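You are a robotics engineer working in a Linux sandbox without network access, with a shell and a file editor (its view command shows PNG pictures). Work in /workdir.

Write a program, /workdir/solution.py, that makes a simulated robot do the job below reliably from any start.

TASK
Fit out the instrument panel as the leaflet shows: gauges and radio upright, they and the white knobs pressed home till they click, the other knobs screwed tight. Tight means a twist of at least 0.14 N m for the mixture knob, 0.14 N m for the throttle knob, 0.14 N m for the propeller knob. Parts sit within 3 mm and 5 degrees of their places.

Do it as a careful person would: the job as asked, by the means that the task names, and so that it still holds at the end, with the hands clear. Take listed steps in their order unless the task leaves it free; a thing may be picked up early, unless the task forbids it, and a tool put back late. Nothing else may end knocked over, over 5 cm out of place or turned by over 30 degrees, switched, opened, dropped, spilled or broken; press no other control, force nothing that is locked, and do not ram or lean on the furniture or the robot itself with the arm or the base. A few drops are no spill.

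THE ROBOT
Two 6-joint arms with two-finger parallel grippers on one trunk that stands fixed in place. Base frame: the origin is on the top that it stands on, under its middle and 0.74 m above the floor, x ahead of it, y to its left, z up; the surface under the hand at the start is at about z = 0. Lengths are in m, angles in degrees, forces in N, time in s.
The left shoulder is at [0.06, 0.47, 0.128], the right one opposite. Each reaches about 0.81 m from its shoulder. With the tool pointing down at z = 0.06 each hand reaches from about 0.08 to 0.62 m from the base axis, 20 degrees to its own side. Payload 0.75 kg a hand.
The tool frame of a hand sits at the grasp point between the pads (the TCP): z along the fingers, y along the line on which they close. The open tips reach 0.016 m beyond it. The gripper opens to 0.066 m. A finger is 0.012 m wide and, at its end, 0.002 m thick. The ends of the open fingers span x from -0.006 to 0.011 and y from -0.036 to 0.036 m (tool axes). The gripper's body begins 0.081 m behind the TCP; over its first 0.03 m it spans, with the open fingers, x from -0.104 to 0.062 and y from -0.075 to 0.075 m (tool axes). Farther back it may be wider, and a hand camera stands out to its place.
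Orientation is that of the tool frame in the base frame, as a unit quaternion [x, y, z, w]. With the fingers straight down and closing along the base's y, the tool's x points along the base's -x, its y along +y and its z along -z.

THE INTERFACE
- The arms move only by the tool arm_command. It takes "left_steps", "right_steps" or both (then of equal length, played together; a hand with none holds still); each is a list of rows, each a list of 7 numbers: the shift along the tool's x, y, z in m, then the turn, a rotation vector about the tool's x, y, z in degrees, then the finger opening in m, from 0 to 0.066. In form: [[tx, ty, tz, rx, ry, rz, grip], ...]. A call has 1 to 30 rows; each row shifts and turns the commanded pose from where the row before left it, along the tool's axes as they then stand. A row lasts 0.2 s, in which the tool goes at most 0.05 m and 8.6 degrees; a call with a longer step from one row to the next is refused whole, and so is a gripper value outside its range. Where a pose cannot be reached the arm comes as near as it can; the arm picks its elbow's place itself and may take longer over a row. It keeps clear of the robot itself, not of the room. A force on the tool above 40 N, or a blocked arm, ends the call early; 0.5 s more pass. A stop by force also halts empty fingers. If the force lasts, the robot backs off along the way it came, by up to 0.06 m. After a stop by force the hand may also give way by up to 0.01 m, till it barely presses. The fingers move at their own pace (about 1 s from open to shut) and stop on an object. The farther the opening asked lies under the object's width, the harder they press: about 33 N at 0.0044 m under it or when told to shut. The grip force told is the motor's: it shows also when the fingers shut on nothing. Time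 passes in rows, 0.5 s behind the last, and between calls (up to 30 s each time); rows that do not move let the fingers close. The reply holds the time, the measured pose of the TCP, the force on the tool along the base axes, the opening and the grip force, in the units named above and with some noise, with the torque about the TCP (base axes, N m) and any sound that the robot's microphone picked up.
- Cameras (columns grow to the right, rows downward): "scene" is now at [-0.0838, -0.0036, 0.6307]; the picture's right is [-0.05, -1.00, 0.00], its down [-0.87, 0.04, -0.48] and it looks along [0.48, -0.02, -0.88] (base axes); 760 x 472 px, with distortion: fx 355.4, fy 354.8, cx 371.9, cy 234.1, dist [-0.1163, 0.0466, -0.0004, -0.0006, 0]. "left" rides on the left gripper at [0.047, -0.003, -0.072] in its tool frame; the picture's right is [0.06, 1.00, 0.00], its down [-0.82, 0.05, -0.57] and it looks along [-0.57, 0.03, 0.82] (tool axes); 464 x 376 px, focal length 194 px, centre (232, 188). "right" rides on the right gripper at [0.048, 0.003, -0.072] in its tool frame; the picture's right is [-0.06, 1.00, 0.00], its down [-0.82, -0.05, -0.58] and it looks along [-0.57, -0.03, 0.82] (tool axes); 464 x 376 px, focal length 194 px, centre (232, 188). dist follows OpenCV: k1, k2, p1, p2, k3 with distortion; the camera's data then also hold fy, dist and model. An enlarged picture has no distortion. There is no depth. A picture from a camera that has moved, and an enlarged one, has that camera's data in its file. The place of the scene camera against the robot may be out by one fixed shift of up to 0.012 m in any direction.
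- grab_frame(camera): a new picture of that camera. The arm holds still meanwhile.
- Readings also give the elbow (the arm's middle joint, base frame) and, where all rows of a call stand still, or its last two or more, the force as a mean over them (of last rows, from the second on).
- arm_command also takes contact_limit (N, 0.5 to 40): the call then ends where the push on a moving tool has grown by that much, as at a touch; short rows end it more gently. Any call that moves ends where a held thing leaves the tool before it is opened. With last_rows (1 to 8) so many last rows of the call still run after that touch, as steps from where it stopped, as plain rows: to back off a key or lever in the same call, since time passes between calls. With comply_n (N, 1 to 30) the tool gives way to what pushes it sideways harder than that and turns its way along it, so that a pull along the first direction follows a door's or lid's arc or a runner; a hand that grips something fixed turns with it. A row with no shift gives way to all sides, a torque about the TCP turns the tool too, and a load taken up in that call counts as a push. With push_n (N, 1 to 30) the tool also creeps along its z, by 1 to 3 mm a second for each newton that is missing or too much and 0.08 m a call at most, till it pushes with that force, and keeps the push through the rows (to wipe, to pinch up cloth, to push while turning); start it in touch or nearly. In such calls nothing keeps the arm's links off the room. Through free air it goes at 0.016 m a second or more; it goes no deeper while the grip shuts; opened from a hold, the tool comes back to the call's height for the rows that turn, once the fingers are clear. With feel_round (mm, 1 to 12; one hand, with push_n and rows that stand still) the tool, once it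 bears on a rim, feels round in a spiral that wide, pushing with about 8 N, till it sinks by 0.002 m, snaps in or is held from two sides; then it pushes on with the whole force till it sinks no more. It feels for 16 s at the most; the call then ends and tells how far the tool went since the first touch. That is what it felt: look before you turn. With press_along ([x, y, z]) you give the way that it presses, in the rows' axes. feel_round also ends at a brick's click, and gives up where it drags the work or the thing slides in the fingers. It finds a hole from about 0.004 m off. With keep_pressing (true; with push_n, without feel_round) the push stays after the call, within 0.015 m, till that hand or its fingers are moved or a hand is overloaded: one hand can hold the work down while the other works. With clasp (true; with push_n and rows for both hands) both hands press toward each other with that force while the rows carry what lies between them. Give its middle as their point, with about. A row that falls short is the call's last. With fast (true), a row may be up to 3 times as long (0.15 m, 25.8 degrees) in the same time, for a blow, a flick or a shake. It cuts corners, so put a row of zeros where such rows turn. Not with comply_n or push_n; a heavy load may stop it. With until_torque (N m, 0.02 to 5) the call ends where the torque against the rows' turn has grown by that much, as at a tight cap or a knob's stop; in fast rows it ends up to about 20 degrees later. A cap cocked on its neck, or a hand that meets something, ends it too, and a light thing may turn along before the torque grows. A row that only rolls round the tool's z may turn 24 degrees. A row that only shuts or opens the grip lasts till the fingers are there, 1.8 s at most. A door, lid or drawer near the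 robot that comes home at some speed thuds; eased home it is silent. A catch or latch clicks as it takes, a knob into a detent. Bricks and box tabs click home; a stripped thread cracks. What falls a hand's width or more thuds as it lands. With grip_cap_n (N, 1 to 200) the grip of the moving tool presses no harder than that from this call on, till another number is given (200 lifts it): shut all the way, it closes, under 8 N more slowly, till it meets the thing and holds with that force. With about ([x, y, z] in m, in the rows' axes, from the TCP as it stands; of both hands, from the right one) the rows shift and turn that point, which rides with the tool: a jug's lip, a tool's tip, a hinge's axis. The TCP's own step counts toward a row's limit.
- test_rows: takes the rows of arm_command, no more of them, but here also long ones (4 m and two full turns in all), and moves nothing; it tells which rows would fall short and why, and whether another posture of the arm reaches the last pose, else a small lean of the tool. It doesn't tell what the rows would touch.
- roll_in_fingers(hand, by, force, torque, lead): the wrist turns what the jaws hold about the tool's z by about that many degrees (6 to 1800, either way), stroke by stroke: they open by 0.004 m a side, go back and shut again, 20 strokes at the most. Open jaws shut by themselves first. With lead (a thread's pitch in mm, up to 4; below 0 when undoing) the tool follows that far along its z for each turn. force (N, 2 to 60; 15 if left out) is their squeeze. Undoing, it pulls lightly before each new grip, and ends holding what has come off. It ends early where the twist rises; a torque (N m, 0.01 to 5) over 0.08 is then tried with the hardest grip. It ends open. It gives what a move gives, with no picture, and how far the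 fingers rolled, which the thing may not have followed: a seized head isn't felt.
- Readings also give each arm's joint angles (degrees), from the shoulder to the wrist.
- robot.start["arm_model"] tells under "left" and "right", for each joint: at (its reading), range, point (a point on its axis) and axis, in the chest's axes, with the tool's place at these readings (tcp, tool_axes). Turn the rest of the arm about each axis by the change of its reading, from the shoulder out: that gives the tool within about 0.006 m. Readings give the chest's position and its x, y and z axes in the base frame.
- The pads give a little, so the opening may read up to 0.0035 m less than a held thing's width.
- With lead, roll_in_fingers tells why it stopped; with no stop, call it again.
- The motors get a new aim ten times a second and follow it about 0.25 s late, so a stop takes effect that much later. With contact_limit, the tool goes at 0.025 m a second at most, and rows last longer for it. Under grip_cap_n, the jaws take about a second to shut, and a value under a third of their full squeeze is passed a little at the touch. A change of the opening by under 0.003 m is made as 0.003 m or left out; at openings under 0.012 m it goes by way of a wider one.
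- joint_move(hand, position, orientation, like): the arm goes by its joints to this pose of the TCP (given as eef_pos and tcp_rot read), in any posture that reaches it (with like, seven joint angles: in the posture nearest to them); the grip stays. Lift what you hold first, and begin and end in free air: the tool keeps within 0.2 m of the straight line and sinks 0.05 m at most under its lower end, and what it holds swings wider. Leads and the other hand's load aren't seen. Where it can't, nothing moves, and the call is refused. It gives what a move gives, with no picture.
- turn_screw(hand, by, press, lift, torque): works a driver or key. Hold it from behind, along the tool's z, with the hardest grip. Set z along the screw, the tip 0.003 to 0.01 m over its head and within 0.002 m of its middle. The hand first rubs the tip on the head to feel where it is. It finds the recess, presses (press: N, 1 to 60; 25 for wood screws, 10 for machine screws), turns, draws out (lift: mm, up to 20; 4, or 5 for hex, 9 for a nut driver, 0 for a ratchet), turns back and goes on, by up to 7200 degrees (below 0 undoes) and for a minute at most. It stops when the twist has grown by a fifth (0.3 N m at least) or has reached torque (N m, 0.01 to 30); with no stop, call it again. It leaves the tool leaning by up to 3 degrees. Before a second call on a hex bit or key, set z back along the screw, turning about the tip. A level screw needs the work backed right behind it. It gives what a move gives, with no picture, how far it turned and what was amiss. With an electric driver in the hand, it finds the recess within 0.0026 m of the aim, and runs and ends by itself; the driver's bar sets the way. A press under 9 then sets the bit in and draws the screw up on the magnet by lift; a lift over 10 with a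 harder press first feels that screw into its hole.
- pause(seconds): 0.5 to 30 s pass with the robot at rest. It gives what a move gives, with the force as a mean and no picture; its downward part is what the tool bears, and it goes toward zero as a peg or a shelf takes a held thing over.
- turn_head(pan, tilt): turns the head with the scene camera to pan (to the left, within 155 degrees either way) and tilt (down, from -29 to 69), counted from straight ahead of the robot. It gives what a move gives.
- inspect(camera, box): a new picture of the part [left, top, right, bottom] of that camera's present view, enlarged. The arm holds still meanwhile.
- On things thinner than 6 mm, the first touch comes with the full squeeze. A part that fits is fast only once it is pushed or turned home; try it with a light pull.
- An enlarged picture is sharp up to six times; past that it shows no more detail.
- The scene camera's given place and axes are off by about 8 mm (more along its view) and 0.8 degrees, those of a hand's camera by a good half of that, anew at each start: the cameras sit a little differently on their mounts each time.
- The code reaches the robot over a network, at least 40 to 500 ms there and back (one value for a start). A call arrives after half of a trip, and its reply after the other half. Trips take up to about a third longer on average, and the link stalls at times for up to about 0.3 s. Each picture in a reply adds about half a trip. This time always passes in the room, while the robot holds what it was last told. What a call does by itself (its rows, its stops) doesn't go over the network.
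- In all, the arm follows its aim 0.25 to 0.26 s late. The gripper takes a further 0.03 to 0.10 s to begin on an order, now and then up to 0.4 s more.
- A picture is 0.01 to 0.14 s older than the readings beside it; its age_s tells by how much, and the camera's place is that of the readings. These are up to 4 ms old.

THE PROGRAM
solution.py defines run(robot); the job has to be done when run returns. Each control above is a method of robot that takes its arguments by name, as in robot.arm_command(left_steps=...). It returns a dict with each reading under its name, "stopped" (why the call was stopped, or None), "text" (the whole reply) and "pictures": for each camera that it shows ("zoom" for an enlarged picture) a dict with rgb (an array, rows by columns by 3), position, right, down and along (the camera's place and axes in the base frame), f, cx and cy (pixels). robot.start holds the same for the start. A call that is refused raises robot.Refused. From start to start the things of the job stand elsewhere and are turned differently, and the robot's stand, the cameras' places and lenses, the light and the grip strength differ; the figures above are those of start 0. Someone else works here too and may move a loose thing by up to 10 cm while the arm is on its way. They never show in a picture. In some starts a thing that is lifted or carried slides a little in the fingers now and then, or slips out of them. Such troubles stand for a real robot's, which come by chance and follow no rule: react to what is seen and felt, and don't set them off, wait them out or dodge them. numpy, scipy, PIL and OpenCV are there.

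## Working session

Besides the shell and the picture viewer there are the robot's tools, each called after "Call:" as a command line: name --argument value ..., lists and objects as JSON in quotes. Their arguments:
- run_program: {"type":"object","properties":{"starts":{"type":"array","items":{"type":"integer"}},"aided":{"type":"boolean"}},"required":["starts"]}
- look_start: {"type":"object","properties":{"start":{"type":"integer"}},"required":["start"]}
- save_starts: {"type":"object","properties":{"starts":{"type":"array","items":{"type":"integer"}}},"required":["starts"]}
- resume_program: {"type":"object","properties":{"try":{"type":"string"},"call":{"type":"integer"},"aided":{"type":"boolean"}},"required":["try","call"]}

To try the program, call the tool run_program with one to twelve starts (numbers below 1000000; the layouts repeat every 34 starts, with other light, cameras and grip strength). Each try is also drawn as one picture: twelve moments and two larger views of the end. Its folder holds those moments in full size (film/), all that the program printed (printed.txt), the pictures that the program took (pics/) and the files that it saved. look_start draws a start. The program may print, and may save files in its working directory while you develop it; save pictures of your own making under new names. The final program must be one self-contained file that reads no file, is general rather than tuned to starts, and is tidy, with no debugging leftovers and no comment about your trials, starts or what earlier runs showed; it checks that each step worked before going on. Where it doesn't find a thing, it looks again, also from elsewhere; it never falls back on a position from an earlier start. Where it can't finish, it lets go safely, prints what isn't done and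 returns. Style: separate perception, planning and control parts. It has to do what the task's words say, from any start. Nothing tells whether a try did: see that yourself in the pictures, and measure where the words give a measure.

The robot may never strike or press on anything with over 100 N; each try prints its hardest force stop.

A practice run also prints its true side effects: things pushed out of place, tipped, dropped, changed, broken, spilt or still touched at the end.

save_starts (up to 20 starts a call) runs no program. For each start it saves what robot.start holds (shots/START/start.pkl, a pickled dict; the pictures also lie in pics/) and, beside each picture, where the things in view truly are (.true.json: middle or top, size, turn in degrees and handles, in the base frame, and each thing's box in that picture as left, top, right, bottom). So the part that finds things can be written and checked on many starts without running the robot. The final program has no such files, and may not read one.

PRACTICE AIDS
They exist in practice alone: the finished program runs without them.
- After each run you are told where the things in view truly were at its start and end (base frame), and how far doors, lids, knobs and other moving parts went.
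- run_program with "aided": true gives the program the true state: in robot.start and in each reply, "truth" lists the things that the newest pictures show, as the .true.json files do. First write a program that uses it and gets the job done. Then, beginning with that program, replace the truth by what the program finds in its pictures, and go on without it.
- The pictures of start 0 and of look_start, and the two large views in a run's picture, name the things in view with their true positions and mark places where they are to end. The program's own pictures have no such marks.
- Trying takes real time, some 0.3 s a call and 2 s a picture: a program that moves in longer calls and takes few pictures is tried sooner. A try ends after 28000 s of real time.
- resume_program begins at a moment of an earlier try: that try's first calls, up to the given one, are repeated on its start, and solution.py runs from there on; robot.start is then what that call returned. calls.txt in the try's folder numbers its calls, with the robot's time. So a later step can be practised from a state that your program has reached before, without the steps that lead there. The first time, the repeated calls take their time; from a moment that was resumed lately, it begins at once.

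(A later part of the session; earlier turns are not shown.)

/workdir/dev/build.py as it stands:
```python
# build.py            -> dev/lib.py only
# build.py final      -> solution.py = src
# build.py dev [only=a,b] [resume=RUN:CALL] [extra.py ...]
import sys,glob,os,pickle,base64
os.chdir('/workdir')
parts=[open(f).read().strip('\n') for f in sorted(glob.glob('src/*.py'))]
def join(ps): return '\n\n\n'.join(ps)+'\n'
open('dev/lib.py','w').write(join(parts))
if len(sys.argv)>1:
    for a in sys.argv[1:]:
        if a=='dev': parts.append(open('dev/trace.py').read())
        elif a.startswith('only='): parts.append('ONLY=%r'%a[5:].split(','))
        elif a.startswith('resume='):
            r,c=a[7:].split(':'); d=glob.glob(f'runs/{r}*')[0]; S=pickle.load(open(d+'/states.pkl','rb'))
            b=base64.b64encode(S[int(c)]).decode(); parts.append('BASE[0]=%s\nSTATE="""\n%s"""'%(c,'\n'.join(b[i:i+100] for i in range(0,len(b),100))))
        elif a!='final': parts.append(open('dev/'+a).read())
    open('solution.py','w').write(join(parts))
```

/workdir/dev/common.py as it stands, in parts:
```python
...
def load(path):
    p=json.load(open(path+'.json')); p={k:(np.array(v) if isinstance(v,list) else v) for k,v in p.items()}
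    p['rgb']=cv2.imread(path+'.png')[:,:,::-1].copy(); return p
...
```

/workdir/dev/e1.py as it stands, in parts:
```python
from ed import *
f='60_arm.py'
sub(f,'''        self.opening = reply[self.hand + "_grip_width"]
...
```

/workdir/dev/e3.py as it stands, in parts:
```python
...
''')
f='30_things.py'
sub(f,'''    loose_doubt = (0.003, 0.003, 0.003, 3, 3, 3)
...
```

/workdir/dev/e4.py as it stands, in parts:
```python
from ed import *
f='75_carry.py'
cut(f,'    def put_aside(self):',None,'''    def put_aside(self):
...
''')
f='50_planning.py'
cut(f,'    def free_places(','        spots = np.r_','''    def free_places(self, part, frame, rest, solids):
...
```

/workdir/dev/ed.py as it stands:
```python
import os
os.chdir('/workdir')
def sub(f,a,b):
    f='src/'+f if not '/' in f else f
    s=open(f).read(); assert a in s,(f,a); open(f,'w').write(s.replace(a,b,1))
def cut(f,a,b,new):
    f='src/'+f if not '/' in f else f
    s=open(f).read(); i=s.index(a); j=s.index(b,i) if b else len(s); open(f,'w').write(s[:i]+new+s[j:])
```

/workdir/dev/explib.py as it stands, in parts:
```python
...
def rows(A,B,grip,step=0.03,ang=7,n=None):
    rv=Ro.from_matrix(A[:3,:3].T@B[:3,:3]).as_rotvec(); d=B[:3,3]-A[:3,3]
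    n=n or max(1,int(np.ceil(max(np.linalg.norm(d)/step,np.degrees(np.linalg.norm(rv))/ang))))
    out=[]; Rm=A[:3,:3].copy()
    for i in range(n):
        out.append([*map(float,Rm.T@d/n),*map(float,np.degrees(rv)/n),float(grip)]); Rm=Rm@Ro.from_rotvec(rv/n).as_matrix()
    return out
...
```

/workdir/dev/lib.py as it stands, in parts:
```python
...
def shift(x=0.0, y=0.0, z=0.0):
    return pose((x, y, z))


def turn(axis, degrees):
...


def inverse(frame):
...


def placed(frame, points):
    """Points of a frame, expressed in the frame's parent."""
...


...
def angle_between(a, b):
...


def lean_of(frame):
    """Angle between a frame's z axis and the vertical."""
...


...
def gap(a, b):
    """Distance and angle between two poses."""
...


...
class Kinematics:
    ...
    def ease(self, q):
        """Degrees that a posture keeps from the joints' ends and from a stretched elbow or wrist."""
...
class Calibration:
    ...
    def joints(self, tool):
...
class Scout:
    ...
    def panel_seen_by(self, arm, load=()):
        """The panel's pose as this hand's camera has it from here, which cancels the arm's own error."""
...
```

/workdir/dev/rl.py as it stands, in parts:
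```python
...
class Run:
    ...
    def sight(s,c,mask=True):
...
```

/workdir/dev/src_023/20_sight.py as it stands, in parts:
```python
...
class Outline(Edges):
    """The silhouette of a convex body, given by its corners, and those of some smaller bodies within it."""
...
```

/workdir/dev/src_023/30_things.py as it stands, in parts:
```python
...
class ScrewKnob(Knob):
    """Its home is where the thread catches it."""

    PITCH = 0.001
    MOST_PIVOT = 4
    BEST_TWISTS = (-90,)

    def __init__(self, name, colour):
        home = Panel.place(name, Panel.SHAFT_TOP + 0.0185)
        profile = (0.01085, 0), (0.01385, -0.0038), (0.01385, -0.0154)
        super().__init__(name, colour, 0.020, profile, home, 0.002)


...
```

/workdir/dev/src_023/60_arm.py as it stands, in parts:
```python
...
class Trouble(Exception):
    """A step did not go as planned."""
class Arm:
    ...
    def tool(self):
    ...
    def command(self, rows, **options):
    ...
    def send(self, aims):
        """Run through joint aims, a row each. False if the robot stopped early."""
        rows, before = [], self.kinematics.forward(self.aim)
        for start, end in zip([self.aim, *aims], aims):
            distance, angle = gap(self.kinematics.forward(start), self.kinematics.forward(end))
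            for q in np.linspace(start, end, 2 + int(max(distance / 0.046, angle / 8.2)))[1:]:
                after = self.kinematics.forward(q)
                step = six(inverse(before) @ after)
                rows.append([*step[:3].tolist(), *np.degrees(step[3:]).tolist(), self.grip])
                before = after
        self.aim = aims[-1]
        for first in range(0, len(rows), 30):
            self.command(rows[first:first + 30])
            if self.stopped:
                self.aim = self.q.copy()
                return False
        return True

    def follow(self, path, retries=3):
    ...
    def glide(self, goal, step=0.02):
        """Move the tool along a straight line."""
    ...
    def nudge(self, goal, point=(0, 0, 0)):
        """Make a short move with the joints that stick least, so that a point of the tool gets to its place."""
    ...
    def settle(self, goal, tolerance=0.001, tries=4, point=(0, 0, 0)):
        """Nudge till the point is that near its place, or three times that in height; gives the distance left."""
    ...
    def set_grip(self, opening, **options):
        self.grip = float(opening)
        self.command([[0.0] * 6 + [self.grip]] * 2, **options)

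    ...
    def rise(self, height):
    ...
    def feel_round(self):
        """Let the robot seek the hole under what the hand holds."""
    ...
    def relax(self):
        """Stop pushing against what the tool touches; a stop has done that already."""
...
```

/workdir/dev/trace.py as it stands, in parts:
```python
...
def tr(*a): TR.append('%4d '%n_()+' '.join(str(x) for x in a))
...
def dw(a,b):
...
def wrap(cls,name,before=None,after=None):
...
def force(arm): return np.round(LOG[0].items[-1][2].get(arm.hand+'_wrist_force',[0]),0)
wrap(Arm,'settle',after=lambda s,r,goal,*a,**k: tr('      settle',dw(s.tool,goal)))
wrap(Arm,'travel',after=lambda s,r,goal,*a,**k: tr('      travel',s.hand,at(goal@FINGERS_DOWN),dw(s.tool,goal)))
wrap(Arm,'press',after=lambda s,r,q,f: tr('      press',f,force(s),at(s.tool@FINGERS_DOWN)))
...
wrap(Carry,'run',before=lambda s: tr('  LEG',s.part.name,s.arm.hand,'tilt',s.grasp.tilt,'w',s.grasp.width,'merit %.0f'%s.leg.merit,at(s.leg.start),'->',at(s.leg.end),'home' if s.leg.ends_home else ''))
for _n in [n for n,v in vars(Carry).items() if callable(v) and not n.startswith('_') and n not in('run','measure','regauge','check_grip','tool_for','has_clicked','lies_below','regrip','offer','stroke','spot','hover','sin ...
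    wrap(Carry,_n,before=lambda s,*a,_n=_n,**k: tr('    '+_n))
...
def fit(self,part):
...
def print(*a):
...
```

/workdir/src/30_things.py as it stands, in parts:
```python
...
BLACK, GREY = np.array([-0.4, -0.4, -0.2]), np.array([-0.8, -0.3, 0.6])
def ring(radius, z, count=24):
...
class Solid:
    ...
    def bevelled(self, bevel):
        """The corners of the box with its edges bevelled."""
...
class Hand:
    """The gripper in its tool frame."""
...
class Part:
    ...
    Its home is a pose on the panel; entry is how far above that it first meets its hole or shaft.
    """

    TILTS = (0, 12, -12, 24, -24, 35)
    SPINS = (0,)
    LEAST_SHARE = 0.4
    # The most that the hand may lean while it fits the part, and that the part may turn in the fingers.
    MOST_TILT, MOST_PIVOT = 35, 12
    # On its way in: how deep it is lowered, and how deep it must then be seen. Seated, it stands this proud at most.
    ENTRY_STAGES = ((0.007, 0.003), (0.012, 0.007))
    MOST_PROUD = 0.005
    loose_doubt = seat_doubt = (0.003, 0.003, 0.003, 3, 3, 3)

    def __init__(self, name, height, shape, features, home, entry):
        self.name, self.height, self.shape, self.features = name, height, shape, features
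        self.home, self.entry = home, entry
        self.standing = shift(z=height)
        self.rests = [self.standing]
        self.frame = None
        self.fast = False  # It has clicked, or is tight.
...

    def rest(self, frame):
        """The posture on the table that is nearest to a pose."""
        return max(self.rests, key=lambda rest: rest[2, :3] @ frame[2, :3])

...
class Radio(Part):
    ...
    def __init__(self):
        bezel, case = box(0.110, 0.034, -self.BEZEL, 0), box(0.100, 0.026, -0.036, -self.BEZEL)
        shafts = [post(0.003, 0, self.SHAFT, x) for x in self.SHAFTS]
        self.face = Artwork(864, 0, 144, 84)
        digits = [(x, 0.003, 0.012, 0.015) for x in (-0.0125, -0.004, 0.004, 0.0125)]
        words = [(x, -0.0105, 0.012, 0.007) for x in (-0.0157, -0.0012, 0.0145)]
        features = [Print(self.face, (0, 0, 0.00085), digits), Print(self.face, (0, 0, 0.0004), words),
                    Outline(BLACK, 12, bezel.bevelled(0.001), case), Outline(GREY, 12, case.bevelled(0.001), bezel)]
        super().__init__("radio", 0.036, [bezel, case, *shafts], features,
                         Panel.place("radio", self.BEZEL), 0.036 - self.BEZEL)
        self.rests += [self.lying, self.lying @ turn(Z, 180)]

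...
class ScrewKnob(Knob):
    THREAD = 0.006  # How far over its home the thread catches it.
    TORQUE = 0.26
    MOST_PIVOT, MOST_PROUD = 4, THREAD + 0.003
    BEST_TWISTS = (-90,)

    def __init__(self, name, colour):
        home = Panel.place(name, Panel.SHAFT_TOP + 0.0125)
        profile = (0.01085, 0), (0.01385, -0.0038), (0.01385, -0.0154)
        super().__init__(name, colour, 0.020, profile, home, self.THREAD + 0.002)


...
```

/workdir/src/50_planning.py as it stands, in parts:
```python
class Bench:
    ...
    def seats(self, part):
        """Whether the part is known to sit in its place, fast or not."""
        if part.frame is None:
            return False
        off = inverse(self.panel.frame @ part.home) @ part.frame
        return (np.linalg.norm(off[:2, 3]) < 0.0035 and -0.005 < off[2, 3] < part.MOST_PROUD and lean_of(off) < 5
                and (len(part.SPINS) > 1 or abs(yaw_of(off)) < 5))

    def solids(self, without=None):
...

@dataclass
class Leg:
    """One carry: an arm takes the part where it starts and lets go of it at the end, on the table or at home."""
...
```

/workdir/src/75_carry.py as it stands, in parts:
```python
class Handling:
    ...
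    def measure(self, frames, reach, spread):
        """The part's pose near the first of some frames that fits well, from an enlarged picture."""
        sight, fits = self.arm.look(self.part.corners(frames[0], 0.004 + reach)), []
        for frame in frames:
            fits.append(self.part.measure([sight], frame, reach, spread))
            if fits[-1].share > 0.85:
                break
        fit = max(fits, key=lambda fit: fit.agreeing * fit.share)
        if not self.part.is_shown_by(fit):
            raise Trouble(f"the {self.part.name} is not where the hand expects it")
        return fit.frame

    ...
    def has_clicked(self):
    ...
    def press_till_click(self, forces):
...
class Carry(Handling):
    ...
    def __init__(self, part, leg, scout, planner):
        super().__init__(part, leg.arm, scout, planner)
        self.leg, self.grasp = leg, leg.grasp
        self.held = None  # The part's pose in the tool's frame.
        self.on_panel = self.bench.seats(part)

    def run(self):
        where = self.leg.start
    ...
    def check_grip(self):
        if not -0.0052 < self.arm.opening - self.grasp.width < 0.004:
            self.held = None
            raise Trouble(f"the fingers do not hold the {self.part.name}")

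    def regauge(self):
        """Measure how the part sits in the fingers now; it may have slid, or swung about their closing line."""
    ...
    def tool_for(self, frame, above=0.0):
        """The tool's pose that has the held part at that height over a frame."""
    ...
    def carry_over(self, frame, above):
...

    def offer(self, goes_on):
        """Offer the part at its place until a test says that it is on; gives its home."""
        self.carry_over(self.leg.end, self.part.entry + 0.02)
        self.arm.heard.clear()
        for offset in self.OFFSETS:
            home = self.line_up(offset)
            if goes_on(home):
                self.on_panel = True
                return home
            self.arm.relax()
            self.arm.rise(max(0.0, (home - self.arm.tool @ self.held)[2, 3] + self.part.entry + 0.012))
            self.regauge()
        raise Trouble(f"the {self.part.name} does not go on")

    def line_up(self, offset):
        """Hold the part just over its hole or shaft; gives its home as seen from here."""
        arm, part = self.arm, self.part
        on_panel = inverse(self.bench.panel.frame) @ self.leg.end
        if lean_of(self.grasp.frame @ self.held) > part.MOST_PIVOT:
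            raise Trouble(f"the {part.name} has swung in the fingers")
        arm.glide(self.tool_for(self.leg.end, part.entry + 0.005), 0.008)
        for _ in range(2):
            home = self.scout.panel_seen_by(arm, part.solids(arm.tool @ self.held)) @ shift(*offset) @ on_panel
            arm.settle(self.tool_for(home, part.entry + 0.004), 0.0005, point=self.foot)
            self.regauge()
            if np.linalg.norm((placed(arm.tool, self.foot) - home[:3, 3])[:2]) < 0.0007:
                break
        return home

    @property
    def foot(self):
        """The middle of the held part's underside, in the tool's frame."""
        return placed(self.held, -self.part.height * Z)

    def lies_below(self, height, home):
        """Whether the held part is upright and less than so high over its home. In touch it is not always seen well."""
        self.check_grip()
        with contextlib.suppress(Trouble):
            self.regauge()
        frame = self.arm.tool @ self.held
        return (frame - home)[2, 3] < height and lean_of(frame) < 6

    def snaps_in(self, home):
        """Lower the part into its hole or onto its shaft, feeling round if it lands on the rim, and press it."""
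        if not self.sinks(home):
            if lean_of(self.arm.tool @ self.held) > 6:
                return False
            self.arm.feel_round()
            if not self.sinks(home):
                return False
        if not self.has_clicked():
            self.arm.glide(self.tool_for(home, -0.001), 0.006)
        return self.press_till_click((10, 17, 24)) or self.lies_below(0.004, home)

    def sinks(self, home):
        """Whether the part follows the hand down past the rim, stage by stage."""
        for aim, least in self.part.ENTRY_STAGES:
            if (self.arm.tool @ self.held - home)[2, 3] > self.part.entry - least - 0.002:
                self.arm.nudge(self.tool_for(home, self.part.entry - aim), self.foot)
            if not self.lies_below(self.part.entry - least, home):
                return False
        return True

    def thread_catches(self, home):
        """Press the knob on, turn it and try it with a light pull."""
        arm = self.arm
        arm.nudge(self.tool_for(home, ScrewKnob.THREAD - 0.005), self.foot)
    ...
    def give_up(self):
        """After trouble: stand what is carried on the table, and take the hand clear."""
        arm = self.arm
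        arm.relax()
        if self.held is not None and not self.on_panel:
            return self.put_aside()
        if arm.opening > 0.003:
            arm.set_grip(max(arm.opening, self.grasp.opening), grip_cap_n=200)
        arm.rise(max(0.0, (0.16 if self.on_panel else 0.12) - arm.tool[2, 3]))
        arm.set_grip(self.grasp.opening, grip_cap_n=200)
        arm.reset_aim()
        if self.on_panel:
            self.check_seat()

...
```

View /workdir/tmp/m.png

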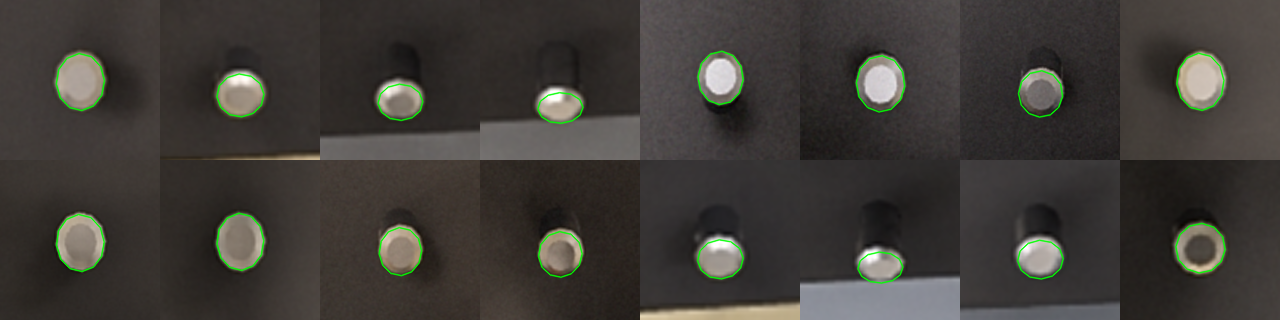

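```bash
cd /workdir/dev; cat > e5.py <<'E'
from ed import *
f='20_sight.py'
sub(f,'''@dataclass
class Fit:''','''class Disc(Outline):
    """A bright round end that faces along z; it counts only where it is seen from the front."""

    def __init__(self, rim):
        super().__init__(np.ones(3) / 3, 20, rim)

    def marks(self, sight, frame, reach):
        facing = angle_between(sight.frame[:3, 3] - placed(frame, self.segments[0]), frame[:3, 2])
        return super().marks(sight, frame, reach) if facing < 55 else ([], 0)


@dataclass
class Fit:''')
f='30_things.py'
sub(f,"Outline(GREY, 12, case.bevelled(0.001), bezel)]","Outline(GREY, 12, case.bevelled(0.001), bezel),\n                    *(Disc(ring(0.003, 0.0092, 16) + x * X) for x in self.SHAFTS)]")
sub(f,'''    # On its way in: how deep it is lowered, and how deep it must then be seen. Seated, it stands this proud at most.
    ENTRY_STAGES = ((0.007, 0.003), (0.012, 0.007))
    MOST_PROUD = 0.005
''','''    # On its way in: how deep it is lowered, and how deep it must then be seen.
    ENTRY_STAGES = ((0.007, 0.003), (0.012, 0.007))
''')
sub(f,'''    def rest(self, frame):''','''    @property
    def most_proud(self):
        """How far over its home it stands at most, once it is in its hole or on its shaft."""
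        return self.entry - self.ENTRY_STAGES[-1][1]

    def rest(self, frame):''')
sub(f,"    MOST_PIVOT, MOST_PROUD = 4, THREAD + 0.003\n","    MOST_PIVOT = 4\n    most_proud = THREAD + 0.003\n")
sub('50_planning.py',"part.MOST_PROUD","part.most_proud")
f='60_arm.py'
sub(f,"        self.grip = float(opening)\n","        self.grip = float(min(opening, Hand.OPEN))\n")
sub(f,'''        self.aim = aims[-1]
        for first in range(0, len(rows), 30):
            self.command(rows[first:first + 30])
            if self.stopped:
                self.aim = self.q.copy()
                return False
        return True
''','''        for first in range(0, len(rows), 30):
            self.command(rows[first:first + 30])
            if self.stopped:
                break
        self.aim = self.q.copy() if self.stopped else aims[-1]
        return not self.stopped
''')
f='75_carry.py'
sub(f,"        fit = max(fits, key=lambda fit: fit.agreeing * fit.share)","        fit = max(fits, key=lambda fit: fit.agreeing * fit.share / (1 + gap(fit.frame, frames[0])[1] % 180 / 40))")
cut(f,'    def offer(self, goes_on):','    @property\n    def foot','''    def offer(self, goes_on):
        """Offer the part at its place until a test says that it is on; gives its home."""
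        self.carry_over(self.leg.end, self.part.entry + 0.02)
        self.arm.heard.clear()
        for self.attempt, offset in enumerate(self.OFFSETS):
            home = self.line_up(offset)
            if goes_on(home):
                self.on_panel = True
                return home
            self.arm.relax()
            self.arm.rise(max(0.0, (home - self.arm.tool @ self.held)[2, 3] + self.part.entry + 0.012))
            self.regauge()
        raise Trouble(f"the {self.part.name} does not go on")

    def line_up(self, offset):
        """Hold the part just over its hole or shaft; gives its home as seen from here."""
        arm, part = self.arm, self.part
        on_panel = inverse(self.bench.panel.frame) @ self.leg.end
        lead_in = self.dipped(-0.002) @ shift(z=0.003) if isinstance(part, Radio) else np.eye(4)
        if lean_of(self.grasp.frame @ self.held) > part.MOST_PIVOT:
            raise Trouble(f"the {part.name} has swung in the fingers")
        arm.glide(self.tool_for(self.leg.end @ lead_in, part.entry + 0.005), 0.008)
        for _ in range(2):
            home = self.scout.panel_seen_by(arm, part.solids(arm.tool @ self.held)) @ shift(*offset) @ on_panel
            arm.settle(self.tool_for(home @ lead_in, part.entry + 0.004), 0.0005, point=self.foot)
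            self.regauge()
            miss = placed(arm.tool, self.foot) - placed(home @ lead_in, -part.height * Z)
            if np.linalg.norm(miss[:2]) < 0.0007:
                break
        return home

    def dipped(self, slide):
        """The radio's pose against its home with one end lower, and slid by so much toward that end."""
        foot = shift(z=-self.part.height)
        poses = [shift(x=end * slide) @ foot @ turn(Y, 4 * end) @ inverse(foot) for end in (1, -1)]
        eases = [self.arm.kinematics.ease(self.arm.calibration.joints(self.leg.end @ tipped @ self.grasp.frame))
                 for tipped in (foot @ turn(Y, angle) @ inverse(foot) for angle in (4, -4))]
        return poses[(int(np.argmax(eases)) + self.attempt * (min(eases) > 2)) % 2]

''')
cut(f,'    def snaps_in(self, home):','    def sinks','''    def snaps_in(self, home):
        """Lower the part into its hole or onto its shaft, and press it."""
        if not (self.slides_in(home) if isinstance(self.part, Radio) else self.drops_in(home)):
            return False
        if not self.has_clicked():
            self.arm.glide(self.tool_for(home, -0.001), 0.006)
        return self.press_till_click((10, 17, 24)) or self.lies_below(self.part.most_proud, home)

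    def slides_in(self, home):
        """Put the radio's lower end into the slot and slide it up to the slot's end, so that the other end fits."""
        for slide in (-0.002, 0.0025):
            self.arm.nudge(self.tool_for(home @ self.dipped(slide), self.part.entry - 0.002), self.foot)
        return self.sinks(home)

    def drops_in(self, home):
        """Lower the part, and feel round if it lands on the rim."""
        if self.sinks(home):
            return True
        if lean_of(self.arm.tool @ self.held) > 6:
            return False
        self.arm.feel_round()
        return self.sinks(home)

''')
sub(f,"        self.on_panel = self.bench.seats(part)\n","        self.on_panel = self.bench.seats(part)\n        self.attempt = 0\n")
sub(f,"        if self.held is not None and not self.on_panel:","        if self.held is not None and not self.on_panel and arm.opening > 0.6 * self.grasp.width:")
sub(f,"        if not -0.0052 < self.arm.opening - self.grasp.width < 0.004:","        if not -min(0.0052, self.grasp.width / 2) < self.arm.opening - self.grasp.width < 0.004:")
sub('dev/trace.py',"'hover','sinks')","'hover','sinks','dipped')")
sub('dev/trace.py',"wrap(Arm,'travel'","wrap(Arm,'nudge',after=lambda s,r,goal,*a,**k: NUDGE and tr('       nudge',dw(s.tool,goal),force(s)))\nNUDGE=False\nwrap(Arm,'travel'")
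E
python3 e5.py && python3 build.py && cat > t_rep2.py <<'E'
from rl import *
r=Radio()
for name,calls in (('024_start26',(169,171,229,231)),('024_start19',(78,80,108,110))):
    R=Run(name)
    for c in calls:
        d=R.S[c]; n,f0,f1=d['fits'][-1]; S=R.sight(c); tool=d['tool']; held=inverse(tool)@f0
        pads=shift(z=Hand.TIP-0.005); o=[]
        for a in (0,7,-7,15,-15,25,-25):
            f=r.measure([S],tool@pads@turn(Y,a)@inverse(pads)@held,0.005,r.loose_doubt); o.append('%.1f/%.1f l%.0f'%(f.agreeing,f.in_view,lean_of(f.frame)))
        print(c,'%.0f'%lean_of(f0),d['opening'],' | '.join(o))
E
python3 t_rep2.py
```

```text
169 80 0.0046 7.7/12.4 l81 | 7.8/12.7 l80 | 7.8/12.4 l81 | 7.8/12.7 l80 | 7.7/12.4 l81 | 6.1/12.8 l77 | 7.7/12.4 l82
171 57 0.0068 4.1/13.5 l66 | 2.9/16.5 l51 | 3.8/13.5 l67 | 2.8/13.5 l42 | 3.6/13.4 l67 | 2.5/15.0 l29 | 3.0/10.4 l83
229 80 0.0046 7.5/12.5 l81 | 7.5/12.5 l81 | 7.6/12.5 l81 | 7.5/12.6 l80 | 7.6/12.5 l81 | 6.2/13.5 l55 | 7.4/12.4 l81
231 56 0.0048 11.4/12.6 l79 | 11.9/12.6 l80 | 12.2/12.7 l80 | 4.2/13.5 l45 | 12.1/12.7 l81 | 3.9/16.0 l37 | 11.9/12.7 l81
78 80 0.0049 5.4/9.6 l80 | 4.9/11.3 l71 | 5.5/9.8 l83 | 5.3/9.6 l80 | 3.1/7.5 l87 | 5.0/9.1 l54 | 2.5/12.0 l104
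80 52 0.0049 5.6/10.6 l46 | 5.3/10.8 l43 | 3.9/9.4 l65 | 3.8/9.9 l35 | 4.1/9.2 l73 | 4.5/11.5 l24 | 6.2/9.9 l81
108 80 0.0049 6.6/10.9 l80 | 6.5/10.9 l80 | 6.7/11.0 l81 | 6.5/10.9 l80 | 6.6/11.1 l81 | 6.0/10.6 l50 | 2.1/7.9 l106
110 43 0.0049 4.4/10.4 l40 | 4.6/10.6 l34 | 4.7/10.7 l54 | 4.5/10.7 l29 | 4.5/11.0 l56 | 5.4/13.8 l23 | 7.8/11.4 l81
```

```bash
cd /workdir/dev; python3 - <<'E'
from ed import *
sub('75_carry.py',"        fit = max(fits, key=lambda fit: fit.agreeing * fit.share / (1 + gap(fit.frame, frames[0])[1] % 180 / 40))","        axis = frames[0][:3, 2]\n        fit = max(fits, key=lambda fit: fit.agreeing * fit.share / (1 + angle_between(fit.frame[:3, 2], axis) / 40))")
open('dev/nudge.py','w').write('NUDGE=True\n')
E
python3 build.py dev only=radio nudge.py
```

```text
(no output)
```

Call:
run_program --starts '[26,12,19,7,8,10]' --aided true

```text
start 26: the program ran to its end; ended at 210 s after 126 calls; force stops 0; side effects: none; picture: runs/025_start26/film.png
truly, at the start (base frame, m): airspeed gauge middle [0.148, 0.195, 0.017], turned -28.0 degrees; horizon gauge middle [0.57, 0.268, 0.023], turned -22.0 degrees; altitude gauge middle [0.422, 0.175, 0.02], turned -178.0 degrees; turn gauge middle [0.266, 0.214, 0.018], turned 143.0 degrees; heading gauge middle [0.111, 0.295, 0.021], turned -36.0 degrees; climb gauge middle [0.262, 0.329, 0.015], turned -55.0 degrees; radio module middle [0.33, -0.49, 0.016], turned 50.0 degrees; radio knob middle [0.341, -0.277, 0.007], turned 27.0 degrees; radio knob middle [0.462, -0.028, 0.007], turned 28.0 degrees; mixture knob middle [0.48, -0.293, 0.01], turned 120.0 degrees; throttle knob middle [0.553, -0.313, 0.01], turned -105.0 degrees; propeller knob middle [0.126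, -0.276, 0.01], turned -28.0 degrees; leaflet middle [0.641, -0.052, 0.133], turned -93.0 degrees
truly, at the end (base frame, m): airspeed gauge middle [0.148, 0.195, 0.017], turned -28.0 degrees; horizon gauge middle [0.57, 0.268, 0.023], turned -22.0 degrees; altitude gauge middle [0.422, 0.175, 0.02], turned -178.0 degrees; turn gauge middle [0.266, 0.214, 0.018], turned 143.0 degrees; heading gauge middle [0.111, 0.295, 0.021], turned -36.0 degrees; climb gauge middle [0.262, 0.329, 0.015], turned -55.0 degrees; radio module middle [0.212, -0.008, 0.049], turned -90.0 degrees; radio knob middle [0.341, -0.277, 0.007], turned 27.0 degrees; radio knob middle [0.462, -0.028, 0.007], turned 28.0 degrees; mixture knob middle [0.48, -0.293, 0.01], turned 120.0 degrees; throttle knob middle [0.553, -0.313, 0.01], turned -105.0 degrees; propeller knob middle [0.126, -0.276, 0.01], turned -28.0 degrees

start 12: the program ran to its end; ended at 227 s after 121 calls; force stops 1, the hardest at 40 N; side effects: none; picture: runs/025_start12/film.png
truly, at the start (base frame, m): airspeed gauge middle [0.338, 0.393, 0.017], turned -141.0 degrees; horizon gauge middle [0.268, 0.29, 0.023], turned 113.0 degrees; altitude gauge middle [0.25, 0.505, 0.02], turned -65.0 degrees; turn gauge middle [0.161, 0.323, 0.018], turned 175.0 degrees; heading gauge middle [0.063, 0.104, 0.021], turned -96.0 degrees; climb gauge middle [0.528, 0.393, 0.015], turned -160.0 degrees; radio module middle [0.403, -0.233, 0.016], turned -128.0 degrees; radio knob middle [0.429, 0.013, 0.007], turned 100.0 degrees; radio knob middle [0.136, -0.22, 0.007], turned 105.0 degrees; mixture knob middle [0.198, -0.363, 0.01], turned -165.0 degrees; throttle knob middle [0.12, -0.279,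 0.01], turned 55.0 degrees; propeller knob middle [0.302, -0.194, 0.01], turned -49.0 degrees; leaflet middle [0.653, 0.025, 0.133], turned -84.0 degrees
truly, at the end (base frame, m): airspeed gauge middle [0.338, 0.393, 0.017], turned -141.0 degrees; horizon gauge middle [0.268, 0.29, 0.023], turned 113.0 degrees; altitude gauge middle [0.25, 0.505, 0.02], turned -65.0 degrees; turn gauge middle [0.161, 0.323, 0.018], turned 175.0 degrees; heading gauge middle [0.063, 0.104, 0.021], turned -96.0 degrees; climb gauge middle [0.528, 0.393, 0.015], turned -160.0 degrees; radio module middle [0.212, 0.092, 0.049], turned -90.0 degrees; radio knob middle [0.136, -0.22, 0.007], turned 105.0 degrees; mixture knob middle [0.198, -0.363, 0.01], turned -165.0 degrees; throttle knob middle [0.12, -0.279, 0.01], turned 55.0 degrees; propeller knob middle [0.302, -0.194, 0.01], turned -49.0 degrees

start 19: the program ran to its end; ended at 299 s after 154 calls; force stops 0; side effects: none; picture: runs/025_start19/film.png
truly, at the start (base frame, m): airspeed gauge middle [0.24, 0.333, 0.017], turned -9.0 degrees; horizon gauge middle [0.531, 0.132, 0.023], turned 109.0 degrees; altitude gauge middle [0.467, -0.054, 0.02], turned -12.0 degrees; turn gauge middle [0.491, 0.291, 0.018], turned 66.0 degrees; heading gauge middle [0.115, 0.209, 0.021], turned -3.0 degrees; climb gauge middle [0.373, 0.169, 0.015], turned -74.0 degrees; radio module middle [0.449, -0.158, 0.016], turned 102.0 degrees; radio knob middle [0.487, -0.346, 0.007], turned 116.0 degrees; radio knob middle [0.477, -0.285, 0.007], turned -100.0 degrees; mixture knob middle [0.351, -0.386, 0.01], turned 18.0 degrees; throttle knob middle [0.121, -0.229, 0.01], turned 0.0 degrees; propeller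 knob middle [0.198, -0.445, 0.01], turned 108.0 degrees; leaflet middle [0.628, -0.154, 0.133], turned -91.0 degrees
truly, at the end (base frame, m): airspeed gauge middle [0.24, 0.333, 0.017], turned -9.0 degrees; horizon gauge middle [0.531, 0.132, 0.023], turned 109.0 degrees; altitude gauge middle [0.467, -0.054, 0.02], turned -12.0 degrees; turn gauge middle [0.491, 0.291, 0.018], turned 66.0 degrees; heading gauge middle [0.115, 0.209, 0.021], turned -3.0 degrees; climb gauge middle [0.373, 0.169, 0.015], turned -74.0 degrees; radio module middle [0.212, -0.108, 0.049], turned -90.0 degrees; radio knob middle [0.487, -0.346, 0.007], turned 116.0 degrees; radio knob middle [0.477, -0.285, 0.007], turned -100.0 degrees; mixture knob middle [0.351, -0.386, 0.01], turned 18.0 degrees; throttle knob middle [0.121, -0.229, 0.01], turned 0.0 degrees; propeller knob middle [0.198, -0.445, 0.01], turned 108.0 degrees
85 Trouble: the radio is not where the hand expects it

start 7: the program ran to its end; ended at 220 s after 113 calls; force stops 1, the hardest at 40 N; side effects: none; picture: runs/025_start7/film.png
truly, at the start (base frame, m): airspeed gauge middle [0.462, 0.311, 0.017], turned -56.0 degrees; horizon gauge middle [0.041, 0.114, 0.023], turned 74.0 degrees; altitude gauge middle [0.497, 0.141, 0.02], turned -98.0 degrees; turn gauge middle [0.185, 0.3, 0.018], turned -135.0 degrees; heading gauge middle [0.22, 0.417, 0.021], turned 146.0 degrees; climb gauge middle [0.297, 0.171, 0.015], turned -69.0 degrees; radio module middle [0.101, -0.237, 0.016], turned -174.0 degrees; radio knob middle [0.399, -0.268, 0.007], turned -163.0 degrees; radio knob middle [0.273, -0.274, 0.007], turned 97.0 degrees; mixture knob middle [0.367, -0.477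, 0.01], turned -152.0 degrees; throttle knob middle [0.163, -0.313, 0.01], turned -122.0 degrees; propeller knob middle [0.201, -0.379, 0.01], turned 134.0 degrees; leaflet middle [0.6, -0.12, 0.133], turned -91.0 degrees
truly, at the end (base frame, m): airspeed gauge middle [0.462, 0.311, 0.017], turned -56.0 degrees; horizon gauge middle [0.041, 0.114, 0.023], turned 74.0 degrees; altitude gauge middle [0.497, 0.141, 0.02], turned -98.0 degrees; turn gauge middle [0.185, 0.3, 0.018], turned -135.0 degrees; heading gauge middle [0.22, 0.417, 0.021], turned 146.0 degrees; climb gauge middle [0.297, 0.171, 0.015], turned -69.0 degrees; radio module middle [0.212, -0.008, 0.049], turned -90.0 degrees; radio knob middle [0.399, -0.268, 0.007], turned -163.0 degrees; radio knob middle [0.273, -0.274, 0.007], turned 97.0 degrees; mixture knob middle [0.367, -0.477, 0.01], turned -152.0 degrees; throttle knob middle [0.163, -0.313, 0.01], turned -122.0 degrees; propeller knob middle [0.201, -0.379, 0.01], turned 134.0 degrees

start 8: the program ran to its end; ended at 210 s after 114 calls; force stops 0; side effects: none; picture: runs/025_start8/film.png
truly, at the start (base frame, m): airspeed gauge middle [0.136, 0.018, 0.017], turned 143.0 degrees; horizon gauge middle [0.475, 0.296, 0.023], turned 179.0 degrees; altitude gauge middle [0.458, 0.063, 0.02], turned 174.0 degrees; turn gauge middle [0.367, 0.193, 0.018], turned -26.0 degrees; heading gauge middle [0.14, 0.338, 0.021], turned 124.0 degrees; climb gauge middle [0.237, 0.186, 0.015], turned 13.0 degrees; radio module middle [0.406, -0.438, 0.016], turned 53.0 degrees; radio knob middle [0.322, -0.38, 0.007], turned 106.0 degrees; radio knob middle [0.449, -0.281, 0.007], turned -158.0 degrees; mixture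 knob middle [0.028, -0.149, 0.01], turned -83.0 degrees; throttle knob middle [0.248, -0.272, 0.01], turned -166.0 degrees; propeller knob middle [0.383, -0.257, 0.01], turned -136.0 degrees; magnifying glass middle [0.69, 0.48, 0.009], turned -78.0 degrees; leaflet middle [0.632, -0.059, 0.133], turned -92.0 degrees
truly, at the end (base frame, m): airspeed gauge middle [0.136, 0.018, 0.017], turned 143.0 degrees; horizon gauge middle [0.475, 0.296, 0.023], turned 179.0 degrees; altitude gauge middle [0.458, 0.063, 0.02], turned 174.0 degrees; turn gauge middle [0.367, 0.193, 0.018], turned -26.0 degrees; heading gauge middle [0.14, 0.338, 0.021], turned 124.0 degrees; climb gauge middle [0.237, 0.186, 0.015], turned 13.0 degrees; radio module middle [0.212, -0.008, 0.049], turned -90.0 degrees; radio knob middle [0.322, -0.38, 0.007], turned 106.0 degrees; radio knob middle [0.449, -0.281, 0.007], turned -158.0 degrees; mixture knob middle [0.028, -0.149, 0.01], turned -83.0 degrees; throttle knob middle [0.248, -0.272, 0.01], turned -166.0 degrees; propeller knob middle [0.383, -0.257, 0.01], turned -136.0 degrees

start 10: the program ran to its end; ended at 195 s after 101 calls; force stops 1, the hardest at 40 N; side effects: none; picture: runs/025_start10/film.png
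truly, at the start (base frame, m): airspeed gauge middle [0.517, 0.313, 0.017], turned -71.0 degrees; horizon gauge middle [0.121, -0.025, 0.023], turned 163.0 degrees; altitude gauge middle [0.447, 0.144, 0.02], turned 57.0 degrees; turn gauge middle [0.248, 0.452, 0.018], turned 28.0 degrees; heading gauge middle [0.12, 0.303, 0.021], turned -94.0 degrees; climb gauge middle [0.296, 0.301, 0.015], turned 30.0 degrees; radio module middle [0.235, -0.275, 0.016], turned 153.0 degrees; radio knob middle [0.338, -0.251, 0.007], turned -89.0 degrees; radio knob middle [0.415, -0.216, 0.007], turned -126.0 degrees; mixture knob middle [0.26, -0.443, 0.01], turned 62.0 degrees; throttle knob middle [0.388, -0.407, 0.01], turned -37.0 degrees; propeller knob middle [0.112, -0.158, 0.01], turned 114.0 degrees; leaflet middle [0.616, 0.025, 0.133], turned -84.0 degrees
truly, at the end (base frame, m): airspeed gauge middle [0.517, 0.313, 0.017], turned -71.0 degrees; horizon gauge middle [0.121, -0.025, 0.023], turned 163.0 degrees; altitude gauge middle [0.447, 0.144, 0.02], turned 57.0 degrees; turn gauge middle [0.248, 0.452, 0.018], turned 28.0 degrees; heading gauge middle [0.12, 0.303, 0.021], turned -94.0 degrees; climb gauge middle [0.296, 0.301, 0.015], turned 30.0 degrees; radio module middle [0.212, 0.042, 0.049], turned -90.0 degrees; radio knob middle [0.338, -0.251, 0.007], turned -89.0 degrees; radio knob middle [0.415, -0.216, 0.007], turned -126.0 degrees; mixture knob middle [0.26, -0.443, 0.01], turned 62.0 degrees; throttle knob middle [0.388, -0.407, 0.01], turned -37.0 degrees; propeller knob middle [0.112, -0.158, 0.01], turned 114.0 degrees
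```

```bash
cd /workdir; for d in runs/025*; do echo == $d; awk '/snaps_in/{f=1} f{print} /PRINT/{f=0}' $d/trace.txt | grep -E "nudge|over home|!|press|seat \[" | cut -c1-100 | sed 's/  */ /g' | head -14 | tr '\n' ';' | cut -c1-640; echo; done; sed -n '/LEG radio/,/PRINT/p' runs/025_start19/trace.txt | grep -E "LEG|measure|PRINT" | cut -c1-120 | sed 's/  */ /g'| head -16
```

```text
== runs/025_start10
 86 nudge [-0.3 1.4 3.1 1.3 -0.3 0.2] [ 9. 22. 1.]; 87 nudge [0.3 2.0 1.9 0.5 0.1 0.0] [ 5. 19. -2.]; 88 nudge [-0.1 -3.3 1.3 4.7 0.1 0.0] [ 9. 28. 3.]; 89 over home [0.1 -2.6 20.2 4.9 0.0 -0.0]; 90 nudge [-0.0 -3.7 2.4 5.2 -0.1 0.1] [ 8. 29. 3.]; 91 over home [0.1 -2.5 16.3 5.3 -0.1 -0.0]; 93 press 10 [ 6. 21. 20.] (208 46 72.5 y90 l0.7); 94 press 17 [ 7. 23. 24.] (208 46 72.4 y90 l0.8); 95 ! snap stopped in row 1 (right hand): the force on the tool passed its limit at 40 N ; 95 press 24 [-0. -2. -1.] (208 46 71.2 y90 l1.1); 100 seat [0.2 0.1 -0.4 0.2 0.2 -0.0];

== runs/025_start12
 79 nudge [-0.6 -0.6 0.5 0.4 -0.1 -0.1] [ 8. 23. 1.]; 80 nudge [-0.7 2.7 -1.7 0.3 0.1 -0.1] [ 4. 18. -6.]; 81 nudge [-0.7 -3.3 3.5 4.3 0.1 -0.1] [ 4. 13. -5.]; 82 over home [-0.2 -2.7 23.0 4.8 0.0 -0.0]; 88 nudge [-0.1 -0.3 -0.7 -0.3 -0.1 -0.3] [ -4. -16. -2.]; 89 nudge [0.1 0.4 0.4 -0.5 -0.1 -0.3] [-10. -34. -8.]; 91 nudge [-0.2 1.0 -4.9 -0.6 -0.0 -0.3] [ 3. 10. 6.]; 92 nudge [-0.0 -0.8 0.7 0.2 -0.2 -0.3] [ -8. -32. -7.]; 93 nudge [0.3 3.9 1.6 -4.2 0.0 -0.3] [ -6. -18. -1.]; 94 over home [0.2 3.0 20.4 -4.7 0.1 -0.1]; 95 nudge [0.4 4.6 0.3 -4.8 0.3 -0.2] [ 2. 12. 5.]; 96 over home [0.4 3.7 14.3 -4.7 0.2 -0.1]; 98 press 10 [ 8. 27. 2

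== runs/025_start19
 119 nudge [-0.9 -1.1 1.5 1.2 -0.6 0.2] [ 6. 14. 0.]; 120 nudge [-0.0 1.3 0.2 1.0 -0.5 0.0] [ 5. 16. -2.]; 121 nudge [-1.0 -4.2 0.1 5.6 -0.8 -0.1] [ 6. 15. 1.]; 122 over home [-0.7 -3.0 19.3 5.6 -1.0 0.1]; 123 nudge [-0.9 -4.1 1.7 6.3 -1.0 -0.1] [ 5. 17. 3.]; 124 over home [-0.7 -3.0 16.0 6.2 -1.0 0.1]; 130 nudge [-0.2 0.4 0.8 -0.0 -0.4 -0.3] [-1. 1. 4.]; 131 nudge [1.0 0.1 0.1 -0.0 -0.4 -0.4] [1. 4. 6.]; 132 nudge [-0.2 0.6 -0.1 -0.0 -0.4 -0.3] [ 1. -0. 2.]; 133 nudge [-0.4 -0.2 -0.6 -0.2 -0.2 -0.3] [1. 4. 2.]; 136 nudge [-0.8 -1.0 -0.7 -0.4 0.0 -0.4] [ -4. -10. -1.]; 137 nudge [-0.1 -0.0 0.7 -0.2 0.1 0.1] [ -6. -13. -2.]; 139 nudg

== runs/025_start26
 83 nudge [0.4 -0.2 1.5 1.5 -0.6 -0.4] [ 6. 19. -0.]; 84 nudge [-0.0 1.4 0.9 0.8 -0.4 -0.1] [ 4. 16. -6.]; 85 nudge [-0.1 -4.5 0.4 5.4 -0.6 -0.1] [ 7. 20. 0.]; 86 over home [-0.4 -3.4 20.0 5.7 -0.5 -0.1]; 87 nudge [-0.5 -4.3 1.8 6.2 -1.0 0.0] [ 6. 16. 1.]; 88 over home [-0.6 -2.8 16.7 6.2 -1.0 -0.0]; 94 nudge [-0.0 1.1 0.4 0.0 -0.3 0.1] [ -6. -20. -5.]; 95 nudge [-0.4 0.7 0.7 -0.5 -0.1 0.2] [ -6. -20. -4.]; 97 nudge [-0.1 0.3 1.4 0.0 -0.4 0.1] [2. 5. 6.]; 98 nudge [-0.5 -3.1 -3.9 0.6 -0.8 0.1] [1. 5. 8.]; 99 over home [-0.5 2.0 19.8 -3.5 -0.7 0.1]; 100 nudge [-0.5 2.4 1.6 -3.3 -1.0 0.0] [1. 2. 7.]; 101 over home [-0.4 1.5 15.0 -3.2 

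== runs/025_start7
 84 nudge [0.2 0.4 4.5 1.1 -0.1 0.1] [ 6. 13. 1.]; 85 nudge [-0.9 2.1 -1.0 0.8 -0.0 -0.1] [ 5. 24. 1.]; 86 nudge [-0.6 -3.3 3.4 5.0 -0.1 -0.1] [ 4. 18. 3.]; 87 over home [-0.4 -2.5 21.8 5.0 -0.1 -0.0]; 88 nudge [-0.9 -3.4 0.8 5.9 -0.2 -0.1] [ 6. 24. 4.]; 89 over home [-0.4 -2.4 14.7 5.8 -0.2 -0.0]; 91 press 10 [ 2. 10. 8.] (213 -13 72.2 y90 l0.7); 92 press 17 [ 4. 16. 14.] (213 -13 69.8 y90 l0.5); 93 press 24 [ 7. 25. 22.] (213 -13 69.7 y90 l0.5); 95 over home [-0.0 -0.2 0.5 0.2 0.2 -0.0]; 100 seat [-0.0 -0.1 0.6 0.2 0.3 -0.1]; 100 press_on_face; 104 nudge [0.4 -0.6 -1.7 -0.2 0.0 -0.5] [-0. -3. 5.]; 106 press 17 [ 2. 6. 23.] (214 -1

== runs/025_start8
 86 nudge [1.6 -2.5 0.9 0.7 0.1 0.1] [ 6. 23. 2.]; 87 nudge [1.4 1.6 1.4 0.7 0.1 0.1] [ 6. 16. -5.]; 88 nudge [0.9 -4.2 2.0 5.2 -0.2 0.2] [ 9. 26. 3.]; 89 over home [-1.3 0.7 20.7 5.7 -0.4 0.1]; 90 nudge [0.7 -4.7 7.6 6.2 -0.6 0.0] [ 7. 27. 4.]; 91 over home [-1.4 0.3 21.1 6.2 -0.6 0.1]; 98 nudge [1.1 -2.4 1.9 -0.3 -0.6 -0.3] [1. 4. 5.]; 99 nudge [1.5 -5.0 -1.6 0.3 -0.8 -0.1] [ 2. -4. 6.]; 100 nudge [1.7 0.7 0.2 -3.5 -1.1 0.1] [ 3. -1. 11.]; 101 over home [-0.3 2.9 19.5 -4.0 -1.0 0.1]; 102 nudge [1.3 0.4 -0.5 -3.8 -1.1 0.1] [ 3. -0. 10.]; 103 over home [-0.3 2.3 13.7 -4.1 -1.1 0.1]; 105 press 10 [ 4. 12. 19.] (215 -4 73.4 y90 l1.0);

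 36 LEG radio right tilt 62 w 0.006 merit 17 (460 -161 17.8 y101 l80.5) -> (80 -120 18.2 y30 l80.5) 
 39 measure radio 13.3/21.2 (461 -161 17.4 y101 l80.5) moved [1.0 1.0 -0.4 0.2 -0.0 -0.0]
 41 measure radio 14.1/17.8 (461 -161 17.4 y101 l80.5) moved [-0.0 -0.1 0.0 0.2 0.0 -0.1]
 44 measure radio 6.9/11.0 (460 -161 17.4 y101 l80.2) moved [-0.2 -0.3 2.1 0.1 -0.3 -0.4]
 46 measure radio 7.1/11.1 (462 -162 78.3 y101 l80.8) moved [0.2 -0.1 0.5 -0.4 0.7 0.3]
 48 measure radio 9.3/11.0 (79 -122 64.5 y30 l79.9) moved [-0.2 0.4 -1.6 -0.4 0.2 -0.2]
 50 measure radio 7.9/11.0 (80 -121 24.5 y30 l79.7) moved [0.1 0.6 -0.7 -0.1 -0.3 -0.0]
 55 LEG radio right tilt 48 w 0.006 merit 21 (80 -120 18.2 y30 l80.5) -> (120 -120 36.0 y90 l0.0) 
 57 measure radio 18.5/24.0 (81 -120 16.0 y30 l80.1) moved [0.7 -0.1 -2.2 -0.3 -0.3 0.5]
 59 measure radio 17.5/20.0 (81 -120 15.9 y30 l80.0) moved [0.5 -0.1 -0.1 -0.1 -0.1 -0.1]
 65 measure radio 7.9/9.0 (81 -120 15.1 y-150 l73.8) moved [0.3 -1.0 -2.0 88.0 -151.1 40.3]
 67 measure radio 10.5/10.9 (79 -122 72.8 y31 l80.7) moved [-0.2 0.4 0.8 0.9 -0.2 0.4]
 69 measure radio 6.1/11.0 (118 -120 82.3 y90 l0.3) moved [0.5 0.3 -0.5 0.1 -0.5 0.1]
 71 measure radio 10.7/10.9 (120 -120 42.2 y90 l0.7) moved [-0.4 0.2 -0.7 -0.2 -0.9 0.1]
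 76 LEG radio right tilt 12 w 0.034 merit 25 (120 -120 36.0 y90 l0.0) -> (212 -109 61.0 y-91 l0.0) home
 78 measure radio 19.7/22.1 (121 -106 33.6 y90 l0.0) moved [0.9 14.5 -2.4 0.0 -0.0 0.3]
```

```bash
cd /workdir; python3 - <<'E'
import pickle
L=pickle.load(open('runs/025_start19/log.pkl','rb'))
for i in range(69,90):
    for t in L[i][2].get('truth',[]) or []:
        if t['name']=='radio module': print(i,t['centre'],t['yaw'],t['tilt'],end='; ')
E
sed -n '/^  71 /,/^  85 /p' runs/025_start19/trace.txt | cut -c1-130 | sed 's/  */ /g';python3 dev/rl.py 025_start19 71 78 80 82
```

```text
69 [0.117, -0.12, 0.072] 91.0 1; 70 [0.119, -0.12, 0.032] 91.0 1; 71 [0.119, -0.12, 0.032] 91.0 1; 72 [0.12, -0.12, 0.023] 91.0 0; 73 [0.12, -0.12, 0.023] 91.0 0; 74 [0.12, -0.12, 0.023] 91.0 0; 75 [0.12, -0.12, 0.023] 91.0 0; 76 [0.12, -0.12, 0.023] 91.0 0; 77 [0.12, -0.117, 0.023] 91.0 0; 78 [0.121, -0.089, 0.023] 92.0 0; 79 [0.121, -0.058, 0.023] 92.0 0; 80 [0.121, -0.058, 0.023] 92.0 0; 81 [0.121, -0.058, 0.023] 92.0 0; 82 [0.121, -0.058, 0.023] 92.0 0; 83 [0.121, -0.058, 0.023] 92.0 0; 84 [0.121, -0.058, 0.023] 92.0 0; 85 [0.121, -0.058, 0.023] 92.0 0; 86 [0.121, -0.058, 0.023] 92.0 0; 87 [0.121, -0.058, 0.023] 92.0 0; 88 [0.121, -0.058, 0.023] 92.0 0; 89 [0.121, -0.058, 0.023] 92.0 0;  71 measure radio 10.7/10.9 (120 -120 42.2 y90 l0.7) moved [-0.4 0.2 -0.7 -0.2 -0.9 0.1]
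 73 let_go
 74 grip 0.02 -> 0.0196
 76 LEG radio right tilt 12 w 0.034 merit 25 (120 -120 36.0 y90 l0.0) -> (212 -109 61.0 y-91 l0.0) home
 76 pick_up
 77 travel right (120 -114 105.5 y90 l12.0) [0.1 -1.1 0.8 -0.0 0.2 -0.4]
 78 measure radio 19.7/22.1 (121 -106 33.6 y90 l0.0) moved [0.9 14.5 -2.4 0.0 -0.0 0.3]
 80 measure radio 4.3/22.7 (123 -104 33.6 y90 l0.0) moved [2.0 1.2 -0.0 0.0 -0.0 0.2]
 80 give_up
 82 grip 0.048 -> 0.0476
 84 grip 0.048 -> 0.0476
 85 PRINT Trouble: the radio is not where the hand expects it
```

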